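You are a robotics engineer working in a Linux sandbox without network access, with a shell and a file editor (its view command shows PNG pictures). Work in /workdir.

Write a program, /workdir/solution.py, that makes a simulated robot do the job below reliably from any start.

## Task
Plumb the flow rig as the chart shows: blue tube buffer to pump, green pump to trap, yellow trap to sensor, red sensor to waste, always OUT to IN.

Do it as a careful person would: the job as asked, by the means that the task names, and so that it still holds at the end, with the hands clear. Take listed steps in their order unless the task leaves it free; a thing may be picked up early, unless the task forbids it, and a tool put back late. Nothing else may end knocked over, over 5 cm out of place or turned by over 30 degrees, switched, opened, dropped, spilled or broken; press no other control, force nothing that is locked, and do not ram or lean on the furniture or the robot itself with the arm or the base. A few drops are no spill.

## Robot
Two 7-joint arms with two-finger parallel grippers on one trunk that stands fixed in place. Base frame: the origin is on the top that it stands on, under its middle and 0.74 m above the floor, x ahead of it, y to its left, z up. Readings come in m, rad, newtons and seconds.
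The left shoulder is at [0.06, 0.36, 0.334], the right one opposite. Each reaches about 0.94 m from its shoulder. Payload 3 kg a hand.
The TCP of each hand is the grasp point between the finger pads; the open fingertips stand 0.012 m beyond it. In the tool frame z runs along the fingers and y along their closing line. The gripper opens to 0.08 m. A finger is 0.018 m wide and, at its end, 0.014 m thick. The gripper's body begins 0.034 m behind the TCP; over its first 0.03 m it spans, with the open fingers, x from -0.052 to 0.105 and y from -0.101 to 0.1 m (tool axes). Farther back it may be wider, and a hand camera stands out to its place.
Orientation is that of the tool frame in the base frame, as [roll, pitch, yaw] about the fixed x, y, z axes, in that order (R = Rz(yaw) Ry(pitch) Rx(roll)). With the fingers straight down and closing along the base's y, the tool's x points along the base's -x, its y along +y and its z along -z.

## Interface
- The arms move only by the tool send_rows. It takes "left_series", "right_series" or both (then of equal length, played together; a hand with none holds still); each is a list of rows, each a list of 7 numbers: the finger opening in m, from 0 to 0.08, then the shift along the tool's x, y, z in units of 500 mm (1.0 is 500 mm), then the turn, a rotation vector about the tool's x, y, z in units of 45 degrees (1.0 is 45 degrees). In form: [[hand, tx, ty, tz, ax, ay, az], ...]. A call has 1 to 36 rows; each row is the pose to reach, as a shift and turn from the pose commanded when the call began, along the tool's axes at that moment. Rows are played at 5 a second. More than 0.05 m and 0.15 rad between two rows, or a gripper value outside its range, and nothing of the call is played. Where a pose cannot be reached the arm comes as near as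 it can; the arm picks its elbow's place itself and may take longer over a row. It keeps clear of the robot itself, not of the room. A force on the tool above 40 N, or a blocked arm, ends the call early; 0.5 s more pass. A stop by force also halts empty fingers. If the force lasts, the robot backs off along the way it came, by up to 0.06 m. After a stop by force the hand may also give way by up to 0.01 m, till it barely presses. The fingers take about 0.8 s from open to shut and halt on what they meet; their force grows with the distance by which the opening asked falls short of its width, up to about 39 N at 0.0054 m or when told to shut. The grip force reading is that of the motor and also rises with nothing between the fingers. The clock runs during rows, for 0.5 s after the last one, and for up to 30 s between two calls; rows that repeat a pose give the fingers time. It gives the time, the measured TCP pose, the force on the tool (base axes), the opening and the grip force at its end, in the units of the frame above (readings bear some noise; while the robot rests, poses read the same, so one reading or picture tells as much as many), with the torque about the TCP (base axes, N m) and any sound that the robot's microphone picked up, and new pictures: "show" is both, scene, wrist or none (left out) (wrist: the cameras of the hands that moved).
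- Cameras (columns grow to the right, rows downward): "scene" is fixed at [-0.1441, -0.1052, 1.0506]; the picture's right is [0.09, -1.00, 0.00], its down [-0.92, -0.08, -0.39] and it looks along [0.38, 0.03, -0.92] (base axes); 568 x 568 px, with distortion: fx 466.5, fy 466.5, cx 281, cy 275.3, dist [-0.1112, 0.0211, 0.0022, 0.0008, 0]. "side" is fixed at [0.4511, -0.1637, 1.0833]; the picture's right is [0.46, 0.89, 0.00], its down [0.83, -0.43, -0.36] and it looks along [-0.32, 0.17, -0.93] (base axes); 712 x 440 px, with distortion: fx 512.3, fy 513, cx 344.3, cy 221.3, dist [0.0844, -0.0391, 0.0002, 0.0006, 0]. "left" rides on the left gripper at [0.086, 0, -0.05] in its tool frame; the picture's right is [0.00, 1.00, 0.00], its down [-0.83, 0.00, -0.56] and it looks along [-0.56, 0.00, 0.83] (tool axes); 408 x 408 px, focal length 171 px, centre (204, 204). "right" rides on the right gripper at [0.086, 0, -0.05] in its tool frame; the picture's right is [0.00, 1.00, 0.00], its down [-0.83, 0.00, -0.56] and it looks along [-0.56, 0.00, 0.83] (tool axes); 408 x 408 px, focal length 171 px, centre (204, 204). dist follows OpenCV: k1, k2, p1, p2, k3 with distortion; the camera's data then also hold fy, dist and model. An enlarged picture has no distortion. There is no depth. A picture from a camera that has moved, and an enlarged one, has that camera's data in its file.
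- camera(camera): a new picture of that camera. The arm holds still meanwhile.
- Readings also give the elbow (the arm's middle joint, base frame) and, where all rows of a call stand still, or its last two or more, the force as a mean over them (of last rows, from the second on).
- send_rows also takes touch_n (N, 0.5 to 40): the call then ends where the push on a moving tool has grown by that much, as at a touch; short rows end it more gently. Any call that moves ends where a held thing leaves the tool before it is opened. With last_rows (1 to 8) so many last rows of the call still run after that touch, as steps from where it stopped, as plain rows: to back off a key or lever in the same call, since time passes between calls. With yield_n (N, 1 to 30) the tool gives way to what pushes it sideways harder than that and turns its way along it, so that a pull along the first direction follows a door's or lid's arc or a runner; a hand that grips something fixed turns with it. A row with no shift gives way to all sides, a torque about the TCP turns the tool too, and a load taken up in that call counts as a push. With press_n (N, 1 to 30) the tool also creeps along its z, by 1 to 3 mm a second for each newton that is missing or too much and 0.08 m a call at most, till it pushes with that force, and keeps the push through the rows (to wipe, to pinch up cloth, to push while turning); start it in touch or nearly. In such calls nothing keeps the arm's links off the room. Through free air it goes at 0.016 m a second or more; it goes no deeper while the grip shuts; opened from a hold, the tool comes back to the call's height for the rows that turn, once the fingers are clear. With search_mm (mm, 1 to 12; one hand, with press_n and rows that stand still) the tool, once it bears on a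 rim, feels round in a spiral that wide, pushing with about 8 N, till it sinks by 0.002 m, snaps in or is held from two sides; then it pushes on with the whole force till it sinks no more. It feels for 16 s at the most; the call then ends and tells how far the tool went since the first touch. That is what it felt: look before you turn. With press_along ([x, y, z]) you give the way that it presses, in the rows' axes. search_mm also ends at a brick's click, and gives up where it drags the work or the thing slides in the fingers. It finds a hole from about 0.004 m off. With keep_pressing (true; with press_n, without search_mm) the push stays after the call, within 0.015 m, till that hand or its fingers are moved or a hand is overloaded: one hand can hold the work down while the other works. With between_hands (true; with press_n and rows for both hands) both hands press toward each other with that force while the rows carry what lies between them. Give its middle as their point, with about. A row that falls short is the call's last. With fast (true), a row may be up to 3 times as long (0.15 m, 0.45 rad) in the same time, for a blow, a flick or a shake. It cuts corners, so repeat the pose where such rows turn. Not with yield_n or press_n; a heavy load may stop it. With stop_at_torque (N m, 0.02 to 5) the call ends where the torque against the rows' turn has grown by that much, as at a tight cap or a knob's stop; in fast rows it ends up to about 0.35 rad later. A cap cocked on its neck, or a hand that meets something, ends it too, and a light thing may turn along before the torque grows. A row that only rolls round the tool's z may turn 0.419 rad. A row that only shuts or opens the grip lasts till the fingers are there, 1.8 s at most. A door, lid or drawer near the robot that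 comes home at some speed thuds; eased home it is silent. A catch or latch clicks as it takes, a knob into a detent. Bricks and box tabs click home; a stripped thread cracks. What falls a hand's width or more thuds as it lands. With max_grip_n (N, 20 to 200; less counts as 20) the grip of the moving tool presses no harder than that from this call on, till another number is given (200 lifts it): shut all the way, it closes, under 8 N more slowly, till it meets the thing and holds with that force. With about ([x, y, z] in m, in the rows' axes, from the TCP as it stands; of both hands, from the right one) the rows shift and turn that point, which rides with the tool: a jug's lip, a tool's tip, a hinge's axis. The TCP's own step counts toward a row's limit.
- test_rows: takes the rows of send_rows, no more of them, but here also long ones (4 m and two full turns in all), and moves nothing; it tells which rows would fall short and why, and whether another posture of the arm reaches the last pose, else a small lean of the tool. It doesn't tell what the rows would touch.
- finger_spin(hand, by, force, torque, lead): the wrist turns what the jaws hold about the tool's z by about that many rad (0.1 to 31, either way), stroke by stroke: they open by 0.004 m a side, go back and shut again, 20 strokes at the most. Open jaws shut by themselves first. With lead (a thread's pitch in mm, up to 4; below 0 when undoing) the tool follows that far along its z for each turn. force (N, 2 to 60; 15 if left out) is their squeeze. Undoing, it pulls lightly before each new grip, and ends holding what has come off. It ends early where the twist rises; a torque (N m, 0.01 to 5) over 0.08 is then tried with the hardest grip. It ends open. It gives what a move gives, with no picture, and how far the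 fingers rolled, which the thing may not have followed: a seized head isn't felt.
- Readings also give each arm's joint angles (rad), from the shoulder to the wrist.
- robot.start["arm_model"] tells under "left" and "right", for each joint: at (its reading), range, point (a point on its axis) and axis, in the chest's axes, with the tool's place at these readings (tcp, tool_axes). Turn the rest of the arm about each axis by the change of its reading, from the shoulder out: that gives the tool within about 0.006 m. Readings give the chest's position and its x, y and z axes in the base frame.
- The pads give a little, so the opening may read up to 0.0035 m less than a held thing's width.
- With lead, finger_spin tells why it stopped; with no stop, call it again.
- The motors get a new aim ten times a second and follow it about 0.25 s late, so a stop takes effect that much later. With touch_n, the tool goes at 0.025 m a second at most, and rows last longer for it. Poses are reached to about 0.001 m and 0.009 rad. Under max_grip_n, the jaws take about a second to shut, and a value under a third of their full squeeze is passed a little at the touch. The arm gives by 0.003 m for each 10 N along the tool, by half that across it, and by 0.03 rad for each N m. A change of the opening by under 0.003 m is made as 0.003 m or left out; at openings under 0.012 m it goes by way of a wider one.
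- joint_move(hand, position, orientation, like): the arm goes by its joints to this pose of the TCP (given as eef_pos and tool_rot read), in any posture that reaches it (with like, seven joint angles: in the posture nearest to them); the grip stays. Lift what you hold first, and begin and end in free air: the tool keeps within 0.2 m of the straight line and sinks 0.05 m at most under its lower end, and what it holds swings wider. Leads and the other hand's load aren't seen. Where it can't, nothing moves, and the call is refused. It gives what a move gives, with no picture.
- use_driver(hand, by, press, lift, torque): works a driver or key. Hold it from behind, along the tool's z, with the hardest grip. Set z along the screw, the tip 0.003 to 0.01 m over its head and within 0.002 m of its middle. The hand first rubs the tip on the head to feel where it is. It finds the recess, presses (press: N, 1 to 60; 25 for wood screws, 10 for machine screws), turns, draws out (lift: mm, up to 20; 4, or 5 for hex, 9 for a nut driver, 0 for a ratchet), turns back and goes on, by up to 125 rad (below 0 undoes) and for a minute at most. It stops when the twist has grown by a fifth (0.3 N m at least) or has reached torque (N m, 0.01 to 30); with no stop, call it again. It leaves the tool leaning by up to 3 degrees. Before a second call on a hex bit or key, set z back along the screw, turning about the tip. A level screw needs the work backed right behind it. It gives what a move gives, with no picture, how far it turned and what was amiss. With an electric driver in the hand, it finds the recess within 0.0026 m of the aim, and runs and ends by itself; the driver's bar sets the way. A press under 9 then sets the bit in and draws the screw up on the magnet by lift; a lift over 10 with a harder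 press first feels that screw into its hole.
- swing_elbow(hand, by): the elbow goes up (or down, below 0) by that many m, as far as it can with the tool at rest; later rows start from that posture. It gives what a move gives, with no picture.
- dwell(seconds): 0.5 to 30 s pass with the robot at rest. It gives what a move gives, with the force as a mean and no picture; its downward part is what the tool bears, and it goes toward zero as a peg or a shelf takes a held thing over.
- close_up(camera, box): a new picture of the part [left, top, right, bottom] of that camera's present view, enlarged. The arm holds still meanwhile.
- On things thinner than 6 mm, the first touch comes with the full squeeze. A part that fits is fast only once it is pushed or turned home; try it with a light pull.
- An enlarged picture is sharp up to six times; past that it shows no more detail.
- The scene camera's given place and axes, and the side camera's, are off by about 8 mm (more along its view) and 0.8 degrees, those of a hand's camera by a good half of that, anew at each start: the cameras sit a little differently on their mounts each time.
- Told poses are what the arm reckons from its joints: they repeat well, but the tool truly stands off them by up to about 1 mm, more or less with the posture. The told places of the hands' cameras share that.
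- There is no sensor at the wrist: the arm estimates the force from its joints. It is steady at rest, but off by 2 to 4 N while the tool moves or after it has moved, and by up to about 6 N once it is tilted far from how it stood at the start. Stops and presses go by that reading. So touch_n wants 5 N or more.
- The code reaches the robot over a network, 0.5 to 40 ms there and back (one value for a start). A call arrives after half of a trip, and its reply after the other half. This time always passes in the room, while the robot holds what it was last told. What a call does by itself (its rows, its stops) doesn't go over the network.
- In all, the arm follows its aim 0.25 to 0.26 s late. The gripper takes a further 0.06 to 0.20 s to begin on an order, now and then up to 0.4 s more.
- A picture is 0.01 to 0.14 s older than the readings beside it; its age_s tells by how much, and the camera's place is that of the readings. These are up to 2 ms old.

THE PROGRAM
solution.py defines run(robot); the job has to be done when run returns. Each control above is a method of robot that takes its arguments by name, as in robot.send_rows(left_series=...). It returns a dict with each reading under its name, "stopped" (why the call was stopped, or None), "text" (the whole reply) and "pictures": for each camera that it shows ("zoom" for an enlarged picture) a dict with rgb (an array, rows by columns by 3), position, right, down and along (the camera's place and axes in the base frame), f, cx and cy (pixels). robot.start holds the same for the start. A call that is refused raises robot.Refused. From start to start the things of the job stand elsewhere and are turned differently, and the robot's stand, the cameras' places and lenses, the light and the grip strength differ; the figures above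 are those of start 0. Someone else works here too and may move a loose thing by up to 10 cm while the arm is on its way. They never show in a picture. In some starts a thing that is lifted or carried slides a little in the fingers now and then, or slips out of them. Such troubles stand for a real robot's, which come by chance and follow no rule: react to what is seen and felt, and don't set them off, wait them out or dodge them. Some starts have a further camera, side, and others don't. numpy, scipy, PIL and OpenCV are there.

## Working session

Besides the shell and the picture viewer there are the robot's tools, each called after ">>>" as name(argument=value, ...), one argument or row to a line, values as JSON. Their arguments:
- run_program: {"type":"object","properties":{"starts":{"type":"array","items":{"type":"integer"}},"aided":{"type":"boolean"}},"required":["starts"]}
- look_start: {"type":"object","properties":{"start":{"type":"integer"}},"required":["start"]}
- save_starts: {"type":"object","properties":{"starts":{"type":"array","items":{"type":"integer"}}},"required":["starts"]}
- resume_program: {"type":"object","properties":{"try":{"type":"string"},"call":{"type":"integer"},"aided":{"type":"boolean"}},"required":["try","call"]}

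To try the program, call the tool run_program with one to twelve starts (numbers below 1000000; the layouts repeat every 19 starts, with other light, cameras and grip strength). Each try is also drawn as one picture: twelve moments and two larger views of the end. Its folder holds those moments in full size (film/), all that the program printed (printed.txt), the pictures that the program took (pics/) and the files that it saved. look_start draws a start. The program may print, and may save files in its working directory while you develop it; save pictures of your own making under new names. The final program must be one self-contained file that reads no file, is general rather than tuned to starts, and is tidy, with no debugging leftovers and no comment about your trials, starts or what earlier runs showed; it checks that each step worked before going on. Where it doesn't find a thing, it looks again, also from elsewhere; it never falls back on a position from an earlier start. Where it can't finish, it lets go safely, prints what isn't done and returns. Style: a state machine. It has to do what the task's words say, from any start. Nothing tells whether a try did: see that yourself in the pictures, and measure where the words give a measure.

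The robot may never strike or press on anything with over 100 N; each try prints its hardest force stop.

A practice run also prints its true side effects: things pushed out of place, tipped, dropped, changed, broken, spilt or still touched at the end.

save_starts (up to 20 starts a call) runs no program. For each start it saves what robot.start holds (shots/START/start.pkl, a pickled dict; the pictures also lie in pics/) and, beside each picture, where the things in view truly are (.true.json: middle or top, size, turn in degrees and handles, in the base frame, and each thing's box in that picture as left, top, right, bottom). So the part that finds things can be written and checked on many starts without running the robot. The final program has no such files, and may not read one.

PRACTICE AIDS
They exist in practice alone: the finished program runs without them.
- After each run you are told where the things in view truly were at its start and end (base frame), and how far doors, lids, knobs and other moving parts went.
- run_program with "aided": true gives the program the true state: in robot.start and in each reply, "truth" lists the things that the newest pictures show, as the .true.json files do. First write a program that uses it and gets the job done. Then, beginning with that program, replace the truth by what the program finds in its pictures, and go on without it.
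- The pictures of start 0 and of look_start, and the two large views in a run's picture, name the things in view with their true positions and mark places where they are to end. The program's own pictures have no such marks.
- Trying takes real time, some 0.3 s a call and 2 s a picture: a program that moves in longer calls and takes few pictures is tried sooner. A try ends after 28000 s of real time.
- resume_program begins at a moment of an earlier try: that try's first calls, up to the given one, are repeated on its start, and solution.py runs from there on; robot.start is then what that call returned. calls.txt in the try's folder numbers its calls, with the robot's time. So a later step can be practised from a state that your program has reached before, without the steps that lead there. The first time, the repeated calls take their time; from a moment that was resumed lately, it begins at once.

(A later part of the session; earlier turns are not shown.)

```bash
cd /workdir && cat src/b_see.py
```

```text
# ---------------------------------------------------------------------------------------------
# Seeing
# ---------------------------------------------------------------------------------------------

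class View:
    """A picture of a hand's camera, with that camera's place corrected for its mount."""

    def __init__(self, picture, tool, mount, white):
        self.rgb = np.asarray(picture["rgb"], np.float32) / (255.0 * np.float32(white))
        self.grey = self.rgb.mean(axis=2)
        self.hsv = cv2.cvtColor(cv2.GaussianBlur(self.rgb, (0, 0), 0.7) + 0.01, cv2.COLOR_RGB2HSV)
        self.paints = {colour: self.paint(*spec) for colour, spec in PAINTS.items()}
        self.hidden = np.zeros_like(self.grey)
        self.focal = picture["f"]
        self.middle = np.array([picture["cx"], picture["cy"]]) - 0.5
        self.tool = tool
        self.told_origin = np.array(picture["position"])
        self.told_axes = np.array([picture["right"], picture["down"], picture["along"]])
        self.remount(mount)

    def remount(self, mount):
        """mount: the camera's shift and turn (rad) from its told place, in the tool's axes."""
        self.origin = self.told_origin + self.tool @ mount[:3]
        self.axes = self.told_axes @ Rotation.from_rotvec(self.tool @ mount[3:]).as_matrix().T

    def paint(self, hue, tolerance, none, full):
        near = np.clip((tolerance - np.abs(wrap(self.hsv[..., 0] - hue))) / 5.0 + 0.5, 0, 1)
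        return near * np.clip((self.hsv[..., 1] - none) / (full - none), 0, 1)

    def hide(self, corners):
        """Disregard what lies behind or within the convex body with these corners."""
        pixels = np.clip(self.project(corners), -1e4, 1e4).astype(np.int32)
        cv2.fillConvexPoly(self.hidden, cv2.convexHull(pixels), 1.0)
        for paint in self.paints.values():
            paint[self.hidden > 0] = 0.0

    def covered(self, colour):
        """Where something else may hide a thing of this colour."""
        others = [paint for name, paint in self.paints.items() if name != colour]
        return np.max(others + [self.hidden], axis=0)

    def project(self, points):
        local = (points - self.origin) @ self.axes.T
        return self.middle + self.focal * local[..., :2] / np.maximum(local[..., 2:], 1e-3)

    def rays(self, pixels):
        flat = (pixels - self.middle) / self.focal
        return np.concatenate([flat, np.ones_like(flat[..., :1])], axis=-1) @ self.axes

    def pixel_size(self, points):
        return (points - self.origin) @ self.axes[2] / self.focal

    def shows(self, point, margin=0):
        pixel = self.project(point)
        return bool(np.all(pixel > margin) and np.all(pixel < len(self.grey) - 1 - margin))

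    def sample(self, image, points, outside=0.0):
        """The image's values where a two-dimensional array of points appears."""
        where = np.clip(self.project(points), -1e4, 1e4).astype(np.float32)
        return cv2.remap(image, where, None, cv2.INTER_LINEAR, borderValue=outside)


def white_of(picture):
    """The colour cast of a camera, from a picture that shows mostly grey and white things."""
    rgb = cv2.blur(np.asarray(picture["rgb"], np.float32), (5, 5)).reshape(-1, 3)
    rgb = rgb[(rgb.min(axis=1) > 30) & (rgb.max(axis=1) < 245)]
    return np.median(rgb / rgb.mean(axis=1, keepdims=True), axis=0) if len(rgb) else np.ones(3)


def find_rig(view):
    """The rig's rough place, by the light and dark pattern of its front; None if it isn't seen."""
    grey = cv2.GaussianBlur(view.grey, (0, 0), 1.0)
    middles = np.array([Rig.module_y(module) for module in MODULES])
    across = (middles[:, None] + MODULE_WIDTH * np.array([-0.42, 0.0, 0.42])).ravel()
    ends = (middles[0] + MODULE_WIDTH / 2 + 0.012) * np.array([1, -1])
    groups = [(1.0, grid([0.0], across, [0.058])), (1.0, grid([0.007], across, [MODULE_HEIGHT])),
              (1.0, grid([0.0], middles, [0.02, 0.035])), (0.4, grid([0.0], across, [BAND_HEIGHT])),
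              (0.3, grid([0.0], middles[1:] + MODULE_PITCH / 2, [0.04, 0.06, 0.08])),
              (0.5, grid([0.0], [Rig.port_y(port) for port in PORTS], [PORT_HEIGHT])),
              (0.6, grid([0.0], ends, [0.04, 0.06, 0.08])), (0.6, grid([-0.01], middles, [0.0]))]
    points = np.concatenate([group.reshape(-1, 3) for _, group in groups])
    light = np.concatenate([np.full(group.size // 3, value) for value, group in groups])
    light = unit(light - light.mean())
    places = grid(np.arange(0.18, 0.42, 0.003), np.arange(-0.18, 0.18, 0.004), [0.0])
    places = places.reshape(-1, 1, 3)
    best, found = 0.6, None
    for yaw in np.arange(-20.0, 20.1, 1.0):
        seen = view.sample(grey, places + points @ attitude(yaw).T, float(grey.mean()))
        seen -= seen.mean(axis=1, keepdims=True)
        score = seen @ light / (np.linalg.norm(seen, axis=1) + 0.02)
        if score.max() > best:
            best, found = score.max(), Rig(*places[score.argmax(), 0], yaw)
    return found


def match_ports(view, rig, slack):
    """The pixels of the empty ports that the view shows within slack of their expected places."""
    step, half = 0.0004, 27
    radius = step * np.linalg.norm(grid(*[np.arange(-half, half + 1)] * 2), axis=-1)
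    model = np.select([radius < PORT_HOLE, radius < PORT_RING], [0.2, 0.6], 1.0)
    model = cv2.GaussianBlur(model.astype(np.float32), (0, 0), 1.2)
    reach = int(slack / step)
    span = step * np.arange(-half - reach, half + reach + 1)
    patch = grid([0.0], span, span)[0] @ rig.axes.T
    scores = {port: cv2.matchTemplate(view.sample(view.grey, rig.mouth(port) + patch), model,
                                      cv2.TM_CCOEFF_NORMED)
              for port in PORTS if view.shows(rig.mouth(port))}
    matches = {}
    for port, score in scores.items():
        i, j = np.unravel_index(score.argmax(), score.shape)
        if score[i, j] < 0.85 or min(i, j) < 1 or max(i, j) >= 2 * reach:
            continue
        fine = [0.5 * (a - c) / min(a - 2 * b + c, -1e-9)
                for a, b, c in (score[i - 1:i + 2, j], score[i, j - 1:j + 2])]
        shift = step * (np.array([i, j]) + fine - reach)
        matches[port] = view.project(rig.mouth(port) + rig.axes[:, 1:] @ shift)
    return matches


def calibrate(views, rig):
    """The camera's mount and the rig's place that best explain the ports in all the views.

    Returns None if too few ports are seen or if they don't agree."""
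    state = np.r_[np.zeros(6), rig.pose]
    spread = np.array([0.005] * 3 + [0.008] * 3 + [0.05, 0.05, 0.0001, 10.0])
    expected = state.copy()

    def errors(guess):
        placed, parts = Rig(*guess[6:]), [0.2 * (guess - expected) / spread]
        for view, found in zip(views, matches):
            view.remount(guess[:6])
            for port, pixel in found.items():
                mouth = placed.mouth(port)
                parts.append((view.project(mouth) - pixel) * view.pixel_size(mouth) * 1000)
        return np.concatenate(parts)

    for slack in (0.024, 0.008, 0.003):
        matches = [match_ports(view, Rig(*state[6:]), slack) for view in views]
        if sum(len(found) >= 2 for found in matches) < 3:
            return None
        state = least_squares(errors, state, loss="soft_l1", f_scale=0.3, x_scale=spread).x
        miss = np.abs(errors(state)[len(state):])
    return (state[:6], Rig(*state[6:])) if np.median(miss) < 0.5 else None


def outline_distance(view, connector, pixels):
    """How far the pixels lie outside the outline of the connector's coloured parts."""
    distances = []
    for part in (COLLAR, RELIEF, (RELIEF[0] - 0.008, RELIEF[0], TUBE_RADIUS)):
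        rims = view.project(connector.rims(*part))
        hull = rims[cv2.convexHull(rims.astype(np.float32), returnPoints=False)[:, 0]]
        edges = np.roll(hull, -1, axis=0) - hull + 1e-9
        normals = unit(edges[:, ::-1] * [1, -1])
        distances.append((pixels @ normals.T - (hull * normals).sum(axis=1)).max(axis=1))
    return np.min(distances, axis=0)


def fit_connector(views, colour, guess, spread, rounds=2):
    """Move a guessed connector till its outline covers its colour in all the views.

    spread: how far it may be off along its axis, sideways, upward, in heading and in pitch."""
    frame = attitude(heading_of(guess.axis), pitch_of(guess.axis))
    spread, state = np.array([*spread, 0.0002]), np.zeros(6)  # the last one swells the outline
    views = [view for view in views if view.shows(guess.centre, 5)]

    def moved(change):
        change = change * spread
        return Connector(guess.centre + frame @ change[:3], frame @ attitude(*change[3:5])[:, 0])

    def cover(change, view, pixels):
        outside = outline_distance(view, moved(change), pixels) * view.pixel_size(guess.centre)
        return 0.5 - 0.5 * np.tanh((outside - (change[5] - 0.5) * spread[5]) / 0.0006)

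    def errors(change):
        return np.concatenate([change] + [0.3 * (cover(change, view, pixels) - seen) * weight
                                          for view, pixels, seen, weight in patches])

    if not views:
        return Connector(guess.centre, guess.axis, 0.0)
    for _ in range(rounds):
        patches, connector = [], moved(state)
        for view in views:
            size = view.pixel_size(guess.centre)
            pixels = view.project(connector.centre) + grid(
                *[np.arange(-0.026, 0.026, 0.0007) / size] * 2).reshape(-1, 2)
            keep = (outline_distance(view, connector, pixels) * size < 0.004) & np.all(
                (pixels > 0) & (pixels < len(view.grey) - 1), axis=1)
            where = pixels[None, keep].astype(np.float32)
            seen, other = (cv2.remap(image, where, None, cv2.INTER_LINEAR)[0]
                           for image in (view.paints[colour], view.covered(colour)))
            patches.append((view, pixels[keep], seen, 1.0 - other))
        state = least_squares(errors, state, max_nfev=12, ftol=1e-3, xtol=1e-3).x
    connector, overlaps = moved(state), []
    for view, pixels, seen, weight in patches:
        model = cover(state, view, pixels)
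        overlaps.append((np.minimum(model, seen) * weight).sum()
                        / max((np.maximum(model, seen) * weight).sum(), 1.0))
    connector.quality = float(np.mean(overlaps))
    return connector


def connector_stencil(heading, step):
    """Weights that favour a connector with that heading on a map of one colour."""
    span = step * np.arange(-int(0.028 / step), int(0.028 / step) + 1)
    along, side, _ = np.moveaxis(grid(span, span, [0.0])[:, :, 0] @ attitude(heading), -1, 0)
    side = np.abs(side)
    beside = (along > COLLAR[0] + 0.001) & (along < COLLAR[1] - 0.001)
    behind = (along > RELIEF[0] - 0.005) & (along < COLLAR[0] - 0.002)
    ahead = (along > COLLAR[1] + 0.002) & (along < COLLAR[1] + 0.007)
    parts = ((0.5, beside & (side < 0.003)), (0.4, beside & (side > 0.003) & (side < 0.0058)),
             (0.1, behind & (side < 0.002)), (-0.4, beside & (side > 0.0085) & (side < 0.011)),
             (-0.3, behind & (side > 0.0055) & (side < 0.009)), (-0.3, ahead & (side < 0.004)))
    return sum(weight * part / part.sum() for weight, part in parts).astype(np.float32)


def spot_connectors(views, colour, rig, y_range, heights, least):
    """Rough places of the connectors of one colour in front of the rig, the likeliest first."""
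    step = 0.0012
    xs, ys = np.arange(-rig.origin[0] - 0.02, 0.0, step), np.arange(*y_range, step)
    headings = np.arange(0.0, 360.0, 15.0)
    stencils = [connector_stencil(heading, step) for heading in headings]
    others = [view.covered(colour) for view in views]
    best = np.zeros((len(xs), len(ys)), np.float32)
    best_height, best_heading = best.copy(), best.copy()
    for height in heights:
        points = rig.to_base(grid(xs, ys, [height])[:, :, 0])
        own = np.array([view.sample(view.paints[colour], points) for view in views])
        hidden = np.array([view.sample(other, points, 1.0) for view, other in zip(views, others)])
        solid = np.minimum((own + 0.8 * hidden).min(axis=0), own.max(axis=0) + 0.4 * hidden.min(0))
        if not solid.any():
            continue
        for heading, stencil in zip(headings, stencils):
            score = cv2.filter2D(solid, -1, stencil, borderType=cv2.BORDER_CONSTANT) - height
            better = score > best
            best[better] = score[better]
            best_height[better], best_heading[better] = height, heading
    found = []
    while best.max() > least and len(found) < 5:
        i, j = np.unravel_index(best.argmax(), best.shape)
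        found.append(Connector(rig.to_base([xs[i], ys[j], best_height[i, j]]),
                               attitude(rig.yaw + best_heading[i, j])[:, 0], float(best[i, j])))
        way = attitude(best_heading[i, j])[1::-1, 0] / step
        ends = [tuple(int(value) for value in [j, i] + along * way) for along in (-0.02, 0.006)]
        cv2.line(best, *ends, 0.0, int(0.018 / step))
    return found


def settled(connector):
    """The connector resting on the table, if it was measured to lie about that low."""
    axis = connector.axis if abs(pitch_of(connector.axis)) > 2.5 else connector.axis * [1, 1, 0]
    resting = Connector(connector.centre.copy(), unit(axis), connector.quality)
    resting.centre[2] -= resting.rims(*COLLAR)[:, 2].min()
    return resting if connector.centre[2] < resting.centre[2] + 0.0015 else connector


def measure_connectors(views, colour, rig, near):
    """The connectors of one colour near a place, measured in several views."""
    y = rig.to_rig(near)[1]
    heights = (0.0065, 0.011, 0.017, 0.024, 0.032, 0.040, PORT_HEIGHT)
    found = []
    for rough in spot_connectors(views, colour, rig, (y - 0.12, y + 0.12), heights, 0.45):
        fits = [fit_connector(views, colour, Connector(rough.centre, sign * rough.axis),
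                              (0.005, 0.005, 0.005, 15, 15)) for sign in (1, -1)]
        found.append(settled(max(fits, key=lambda fit: fit.quality)))
    kept = []
    for fit in sorted(found, key=lambda fit: -fit.quality):
        if fit.quality > 0.65 and all(np.linalg.norm(fit.centre - k.centre) > 0.011 for k in kept):
            kept.append(fit)
    return kept[:2]


def measure_held(view, colour, expected):
    """The pose of a connector between the fingers, seen from behind; None if it doesn't show.

    Slid and pitched versions of the expected pose are scored by the edges at its three rims."""
    smooth = cv2.GaussianBlur(view.rgb, (0, 0), 1.5)
    tint = cv2.cvtColor(np.float32([[[PAINTS[colour][0], 1, 1]]]), cv2.COLOR_HSV2RGB)[0, 0]
    tint = unit(tint - tint.mean())
    rear, front, radius = COLLAR[0] + 0.001, COLLAR[1] - 0.0005, COLLAR[2] - 0.0002  # chamfered
    face, side = expected.place([rear, 0.0, 0.0]), expected.axes[:, 1]
    sight = unit(face - view.origin)
    slides = grid(np.linspace(-0.009, 0.009, 7), np.linspace(-0.0012, 0.0012, 7),
                  np.linspace(-0.01, 0.01, 51)).reshape(-1, 3)
    faces = face + slides @ np.array([sight, side, np.cross(sight, side)])
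    best, found = 1.35, None
    for pitch in range(-40, 51, 2):
        axes = expected.axes @ attitude(0.0, pitch)
        outward = CIRCLE @ axes[:, 1:].T

        def edge(along, size):
            """The colours just inside a rim, and their step to those just outside."""
            middles = faces[:, None] + (along - rear) * axes[:, 0]
            inside, outside = (view.sample(smooth, middles + (size + offset) * outward)
                               for offset in (-0.0003, 0.0003))
            return inside, inside - outside

        inside, step = edge(rear, radius)
        score = np.tanh(np.linalg.norm(step, axis=2) / 0.06) * np.clip(inside @ tint / 0.08, 0, 1)
        step = edge(RELIEF[0] + 0.0007, RELIEF[2] - 0.0001)[1]
        score += np.tanh(np.linalg.norm(step, axis=2) / 0.03)
        to_camera = unit(view.origin - face - (front - rear) * axes[:, 0] - radius * outward)
        in_sight = np.clip((to_camera * outward).sum(axis=1) / 0.08, 0, 1)
        score += 1.5 * in_sight * (np.tanh(edge(front, radius)[1] @ tint / 0.04) - 0.55)
        score = score.mean(axis=1) - 0.002 * abs(pitch) - 12.5 * np.abs(slides[:, 0])
        if score.max() > best:
            best, found = score.max(), Pose(faces[score.argmax()] - rear * axes[:, 0], axes)
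    return found


def nose_points(views, colour, rig, near):
    """Points (x, y, z, radius) on the white noses of the connectors of one colour near a place."""
    y = rig.to_rig(near)[1]
    found = spot_connectors(views, colour, rig, (y - 0.12, y + 0.12), (0.0065, 0.011), 0.6)
    points = [np.r_[point, NOSE[2]] for one in found for point in one.at([0.014, 0.018])]
    return np.reshape(points, (-1, 4))


def tube_points(views, colour, rig):
    """Points (x, y, z, radius) on the middle line of a tube, as the first view shows it."""
    ridges, gaps = [], []
    for view in views:
        depth = cv2.distanceTransform((view.paints[colour] > 0.5).astype(np.uint8), cv2.DIST_L2, 5)
        ridge = (depth > 1.5) & (depth > cv2.dilate(depth, np.ones((5, 5))) - 0.8)
        gap = cv2.distanceTransform((~ridge).astype(np.uint8), cv2.DIST_L2, 5)
        ridges.append((ridge, depth))
        gaps.append(np.where(view.covered(colour) > 0.5, np.minimum(gap, 2.5), gap))
    first, (ridge, depth) = views[0], ridges[0]
    rows, columns = np.nonzero(ridge)
    rays = first.rays(np.stack([columns, rows], axis=1).astype(float))
    down = rays[:, 2] < -0.2
    rays, widths = rays[down][:20000], depth[rows, columns][down][:20000]
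    if not len(rays):
        return np.zeros((0, 4))
    heights = np.arange(TUBE_RADIUS, 0.08, 0.001)
    points = first.origin + rays[:, None] * ((heights - first.origin[2]) / rays[:, 2:])[..., None]
    miss = sum(np.minimum(view.sample(gap, points, 3.5), 8.0)
               for view, gap in zip(views[1:], gaps[1:])) / max(len(views) - 1, 1)
    level = (miss + 25.0 * heights).argmin(axis=1)
    index = np.arange(len(level))
    points, miss = points[index, level], miss[index, level]
    radii = np.clip(widths * first.pixel_size(points), TUBE_RADIUS, COLLAR[2])
    cloud = np.c_[points, radii][(miss < 4.0) & (rig.to_rig(points)[:, 0] < 0.0)]
    _, cell = np.unique(np.round(cloud[:, :2] / 0.002), axis=0, return_inverse=True)
    cell = cell.ravel()
    return np.array([np.median(cloud[cell == k], axis=0) for k in np.unique(cell)]).reshape(-1, 4)


def trace_tube(connector, cloud, length=0.15, step=0.006):
    """Follow a tube back from its connector: a list of (distance, point, way to the connector)."""
    point, way, trace = connector.at(RELIEF[0]), -connector.axis, []
    for distance in np.arange(-RELIEF[0] + step, length, step):
        ahead = point + step * way
        near = cloud[np.linalg.norm((cloud[:, :3] - ahead) * [1, 1, 0.4], axis=1) < 0.0045, :3]
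        if len(near):
            way = unit(way + unit(np.median(near, axis=0) - point))
            point = point + step * way
            trace.append((distance, point, -way))
        elif distance - (trace[-1][0] if trace else -RELIEF[0]) > 3.5 * step:
            break
        else:
            point = ahead
    return trace
```

```bash
cd /workdir && cat src/c_plan.py src/d_move.py
```

```text
# ---------------------------------------------------------------------------------------------
# Planning grips
# ---------------------------------------------------------------------------------------------

PLUG_SPOT = -0.007  # where along a connector it is held for plugging
MOST_LEAN = 36.0
HOVER = 0.04
PAD_HALF, PAD_TIP, PAD_THICKNESS = 0.009, 0.012, 0.014
WRIST_BACK = 0.21  # from the tool's point to the wrist

# Points on the underside of the hand's body, its sensor box, its camera and the wrist (tool axes).
_ACROSS = np.linspace(-0.1, 0.1, 21)
_ROUND = np.array([attitude(yaw)[:, 0] for yaw in range(0, 360, 30)])
HAND_BODY = np.concatenate([points.reshape(-1, 3) for points in (
    grid([-0.019, 0.0, 0.019], _ACROSS, [-0.034]), grid([-0.03, 0.03], _ACROSS[::2], [-0.07]),
    grid([-0.052], [-0.016, 0.0, 0.016], [-0.049, -0.086]),
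    grid([0.0975], [-0.02, 0.0, 0.02], [-0.055]), grid([0.074, 0.109], [-0.02, 0.02], [-0.07]),
    0.045 * _ROUND - 0.107 * UP, 0.055 * _ROUND - 0.16 * UP, 0.075 * _ROUND - WRIST_BACK * UP)])


def hand_points(pose, opening):
    sides = np.array([-1.0, 1.0])
    faces = np.outer(sides, opening / 2 + np.array([0, PAD_THICKNESS])).ravel()
    tips = grid(PAD_HALF * sides, faces, [PAD_TIP, -0.005])
    roots = grid(0.011 * sides, sides * (opening / 2 + 0.026), [-0.03])
    return pose.place(np.concatenate([tips.reshape(-1, 3), roots.reshape(-1, 3), HAND_BODY]))


def lowest_height(axes):
    """The height of the tool's point at which the fingertips just clear the table."""
    return PAD_TIP * abs(axes[2, 2]) + PAD_HALF * abs(axes[2, 0]) + 0.0008


def strain(pose):
    """The cost of a pose that brings the wrist close to the trunk or turns it far."""
    wrist = pose.drawn_back(WRIST_BACK).position
    yaw = abs(heading_of(-pose.axes[:, 0]))
    return 25.0 * max(0.115 - wrist[0], 0.0) + 0.025 * max(yaw - 35.0, 0.0)


def interference(pose, opening, cloud):
    """How badly a hand that comes down along its fingers meets the tubes in the cloud."""
    if not len(cloud):
        return 0.0
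    x, y, z = pose.inverse().place(cloud[:, :3]).T

    def depth(half_x, middle_x, half_y, bottom):
        inside = np.minimum.reduce([half_x - np.abs(x - middle_x), half_y - np.abs(y), bottom - z])
        return 1000 * float((inside + cloud[:, 3]).max())

    fingers = depth(PAD_HALF + 0.001, 0.0, opening / 2 + PAD_THICKNESS + 0.001, PAD_TIP)
    body = max(depth(0.02, 0.0, 0.1, -0.034), depth(0.02, 0.092, 0.02, -0.055))
    return 1.5 * np.clip(fingers, 0.0, 4.0) + 0.03 * np.clip(body, 0.0, 30.0)


@dataclass
class Grip:
    """A way to take hold of a connector, or of its tube at the distance -spot behind it."""
    connector: Connector
    spot: float
    point: np.ndarray
    pose: Pose
    opening: float
    held: Pose  # of the connector in the tool's frame, once the jaws have turned it into line
    cost: float = 0.0
    fit_to_plug: bool = False
    presses: int = 0

    @property
    def on_collar(self):
        return self.spot > RELIEF[0]

    @property
    def facing(self):
        """Whether the nose points away from the camera, as it must for plugging."""
        return self.held.axes[0, 0] < 0

    @property
    def lean(self):
        """How far the fingers point toward the nose; that keeps the hand off the rig's bottles."""
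        return pitch_of(self.held.axes[:, 0])

    @property
    def widths(self):
        """The least and the most that the jaws read when they hold this and nothing else."""
        return 0.009 if self.on_collar else 0.0015, 0.0135 if self.spot > -0.03 else 0.0075


def make_grip(connector, spot, point, way, yaw, tilt, lift):
    """The grip at a point where connector or tube runs along way, the hand turned by yaw."""
    axes = tool_axes(yaw, tilt)
    pose = Pose(np.r_[point[:2], max(point[2] + lift, lowest_height(axes))], axes)
    heading = yaw if abs(wrap(yaw - heading_of(way))) < 90 else yaw + 180
    lying = Pose(point, attitude(heading, pitch_of(way) if spot > RELIEF[0] else 0.0))
    skew = np.radians(wrap(heading - heading_of(way)))
    width = 2 * COLLAR[2] if spot > RELIEF[0] - PAD_HALF else 2 * RELIEF[2]
    opening = width / np.cos(skew) + 2 * PAD_HALF * abs(np.tan(skew)) + 0.008
    held = pose.inverse() @ lying.shifted(-spot * lying.axes[:, 0])
    return Grip(connector, spot, point, pose, opening, held, 1.4 * abs(skew))


def room_at_port(grip, rig, port):
    """How far the hand stays off the rig when it pushes the connector home; 0 if it can't."""
    if not grip.facing or abs(grip.spot - PLUG_SPOT) > 0.004 or grip.lean > MOST_LEAN:
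        return 0.0
    home = Pose(rig.seat(port).centre, rig.axes) @ grip.held.inverse()
    return rig.clearance(home.place(HAND_BODY), ())


def possible_grips(connector, port, own_cloud, other_cloud, rig, plugged):
    """Every grip on this connector or its tube that keeps the hand off the rig, with its cost."""
    trace = trace_tube(connector, own_cloud)
    spots = [(spot, connector.at(spot), connector.axis)
             for spot in (PLUG_SPOT, -0.0105, -0.001, 0.005, -0.016)]
    spots += [(-distance, point, way) for distance, point, way in trace[1::2]]
    line = np.array(list(connector.at(np.arange(RELIEF[0], NOSE[1], 0.003)))
                    + [point for _, point, _ in trace])
    apart = np.linalg.norm((own_cloud[:, None, :3] - line) * [1, 1, 0.3], axis=2).min(axis=1)
    cloud = np.concatenate([own_cloud[apart > 0.006], other_cloud])
    grips = []
    for (spot, point, way), flip, skew in itertools.product(spots, (0, 180), range(-30, 31, 10)):
        yaw = wrap(heading_of(way) + flip + skew)
        manners = [(tilt, 0.007) for tilt in (-28.0, -15.0, 0.0, 13.0)]  # tilt and lift
        if spot > RELIEF[0]:
            manners += [(tilt, 0.009) for tilt in (7.0, 18.0, 22.0, 26.0, 30.0)] + [(0.0, 0.0103)]
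        for tilt, lift in manners if abs(yaw) < 115 else ():
            grip = make_grip(connector, spot, point, way, yaw, tilt, lift)
            room = min(rig.clearance(hand_points(pose, grip.opening), plugged)
                       for pose in (grip.pose, grip.pose.drawn_back(HOVER)))
            if room < 0.003:
                continue
            spare = room_at_port(grip, rig, port) if lift < 0.01 else 0.0
            grip.fit_to_plug = spare > 0.004
            grip.cost += interference(grip.pose, grip.opening, cloud) + strain(grip.pose)
            grip.cost += 100 * max(0.007 - room, 0) + 0.004 * abs(tilt - 13.0) + (lift > 0.01)
            grip.cost += 40 * abs(spot - PLUG_SPOT) if grip.on_collar else 2.0 - 15 * spot
            grip.cost += 60 * max(0.0075 - spare, 0.0) + 0.08 * max(grip.lean - 27.0, 0.0)
            grip.cost += 1.2 * (not grip.fit_to_plug) + 1.5 * (not grip.facing)
            grips.append(grip)
    return grips


# ---------------------------------------------------------------------------------------------
# Moving
# ---------------------------------------------------------------------------------------------

CAMERA_PLACE = np.array([0.086, 0.0, -0.05])
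CAMERA_AXES = np.array([[0.0, 1.0, 0.0], [-0.827, 0.0, -0.563], [-0.563, 0.0, 0.827]])
CAMERA_FOCAL, CAMERA_SIZE = 171.0, 408
PARK_JOINTS = [0.95, -0.26, -0.55, 1.75, -0.14, 1.62, 0.41]  # the shoulder turned out of the way
WORK_JOINTS = [1.2, -0.3, 0.0, 2.55, 0.0, 0.95, 1.1]  # the elbow on top
TRAVEL_HEIGHTS = (0.076, 0.1, 0.13, 0.17, 0.22)


class Setback(Exception):
    """A step didn't work; the message says how."""


class Arm:
    """One arm with its hand and camera. side is +1 for the left arm and -1 for the right."""

    def __init__(self, robot, readings, name, side):
        self.robot, self.readings, self.name, self.side = robot, readings, name, side
        self.opening = min(readings[name + "_width"], 0.08)
        self.mount, self.white, self.rig = np.zeros(6), None, None
        self.park_pose = Pose(np.array([0.52, 0.22 * side, 0.55]), tool_axes())
        self.ready_pose = Pose(np.array([0.25, -0.02 * side, 0.29]), tool_axes())
        self.heard, self.heard_pop = "", False

    @property
    def pose(self):
        turn = Rotation.from_euler("xyz", self.readings[self.name + "_tool_rot"])
        return Pose(np.array(self.readings[self.name + "_eef_pos"]), turn.as_matrix())

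    @property
    def width(self):
        return self.readings[self.name + "_width"]

    @property
    def twisted(self):
        """Whether the upper arm has crept round so far that the elbow might swing outward."""
        return abs(self.readings[self.name + "_joint angles"][2]) > 0.6

    def note(self, reply):
        self.readings.update(reply)
        self.heard = str(reply.get("heard", ""))
        self.heard_pop |= "pop" in self.heard
        return reply

    def series(self, poses):
        back, rows = self.pose.inverse(), []
        for pose in poses:
            local = back @ pose
            turn = Rotation.from_matrix(local.axes).as_rotvec() / (np.pi / 4)
            rows.append([float(value) for value in (self.opening, *local.position / 0.5, *turn)])
        return {self.name + "_series": rows}

    def send(self, poses, **options):
        return self.note(self.robot.send_rows(**self.series(poses), **options))

    def move(self, *goals, step=0.04):
        """Go through free air from goal to goal and come to rest at the last."""
        poses = [self.pose]
        for goal in goals:
            poses += poses[-1].towards(goal, step)
        poses = poses[1:] + poses[-1:] * 2
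        for first in range(0, len(poses), 36):
            stopped = self.send(poses[first:first + 36])["stopped"]
            if stopped:
                raise Setback(stopped)

    def miss(self, goal):
        """How far the fingertips and the hand are from where they should be."""
        probes = np.array([[0.0, 0.0, 0.0], [0.0, 0.1, -0.03], [0.1, 0.0, -0.05]])
        return np.linalg.norm(self.pose.place(probes) - goal.place(probes), axis=1).max()

    def feel_to(self, goal):
        """Go slowly to the goal, ending at a touch. Returns how far short of it the hand is."""
        poses = self.pose.towards(goal, max(0.005, self.miss(goal) / 30)) + [goal]
        self.send(poses[:36], touch_n=7.0)
        return np.linalg.norm(self.pose.position - goal.position)

    def push(self, poses, direction, **options):
        """Go through the poses while pushing firmly that way. Returns whether something snapped."""
        along = (direction @ self.pose.axes).tolist()
        self.send(poses, press_n=30, press_along=along, **options)
        return "snap" in self.heard

    def set_opening(self, opening):
        self.opening = opening
        self.send([self.pose] * 2)

    def can_reach(self, *poses):
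        return "fall short" not in self.robot.test_rows(**self.series(poses))["text"]

    def swing_to(self, pose, joints):
        """Go by the joints to a pose high above the rig, into the posture nearest the given one."""
        turn = Rotation.from_matrix(pose.axes).as_euler("xyz")
        reply = self.note(self.robot.joint_move(hand=self.name, position=pose.position.tolist(),
                                                orientation=turn.tolist(), like=joints))
        if reply["stopped"] or self.miss(pose) > 0.02:
            raise Setback(reply["stopped"] or f"the {self.name} arm fell short")

    def look(self, points=None):
        """A picture from this hand's camera, enlarged about the points if any are given."""
        if points is None:
            picture = self.note(self.robot.camera(camera=self.name))["pictures"][self.name]
        else:
            local = self.pose.inverse().place(points) - CAMERA_PLACE - self.mount[:3]
            local = local @ CAMERA_AXES.T
            pixels = CAMERA_SIZE / 2 + CAMERA_FOCAL * local[:, :2] / np.maximum(local[:, 2:], 0.02)
            pixels = np.clip(pixels, 0, CAMERA_SIZE)
            half = max(np.ptp(pixels, axis=0).max(), CAMERA_SIZE / 6) / 2
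            middle = np.clip((pixels.min(0) + pixels.max(0)) / 2, half, CAMERA_SIZE - half)
            box = [int(value) for value in (*(middle - half), *(middle + half))]
            picture = self.note(self.robot.close_up(camera=self.name, box=box))["pictures"]["zoom"]
        if self.white is None:
            self.white = white_of(picture)
        return View(picture, self.pose.axes, self.mount, self.white)


def around(point, reach, height=0.0):
    """The corners of a box about a point."""
    return point + grid([-reach, reach], [-reach, reach], [-height, height]).reshape(-1, 3)
```

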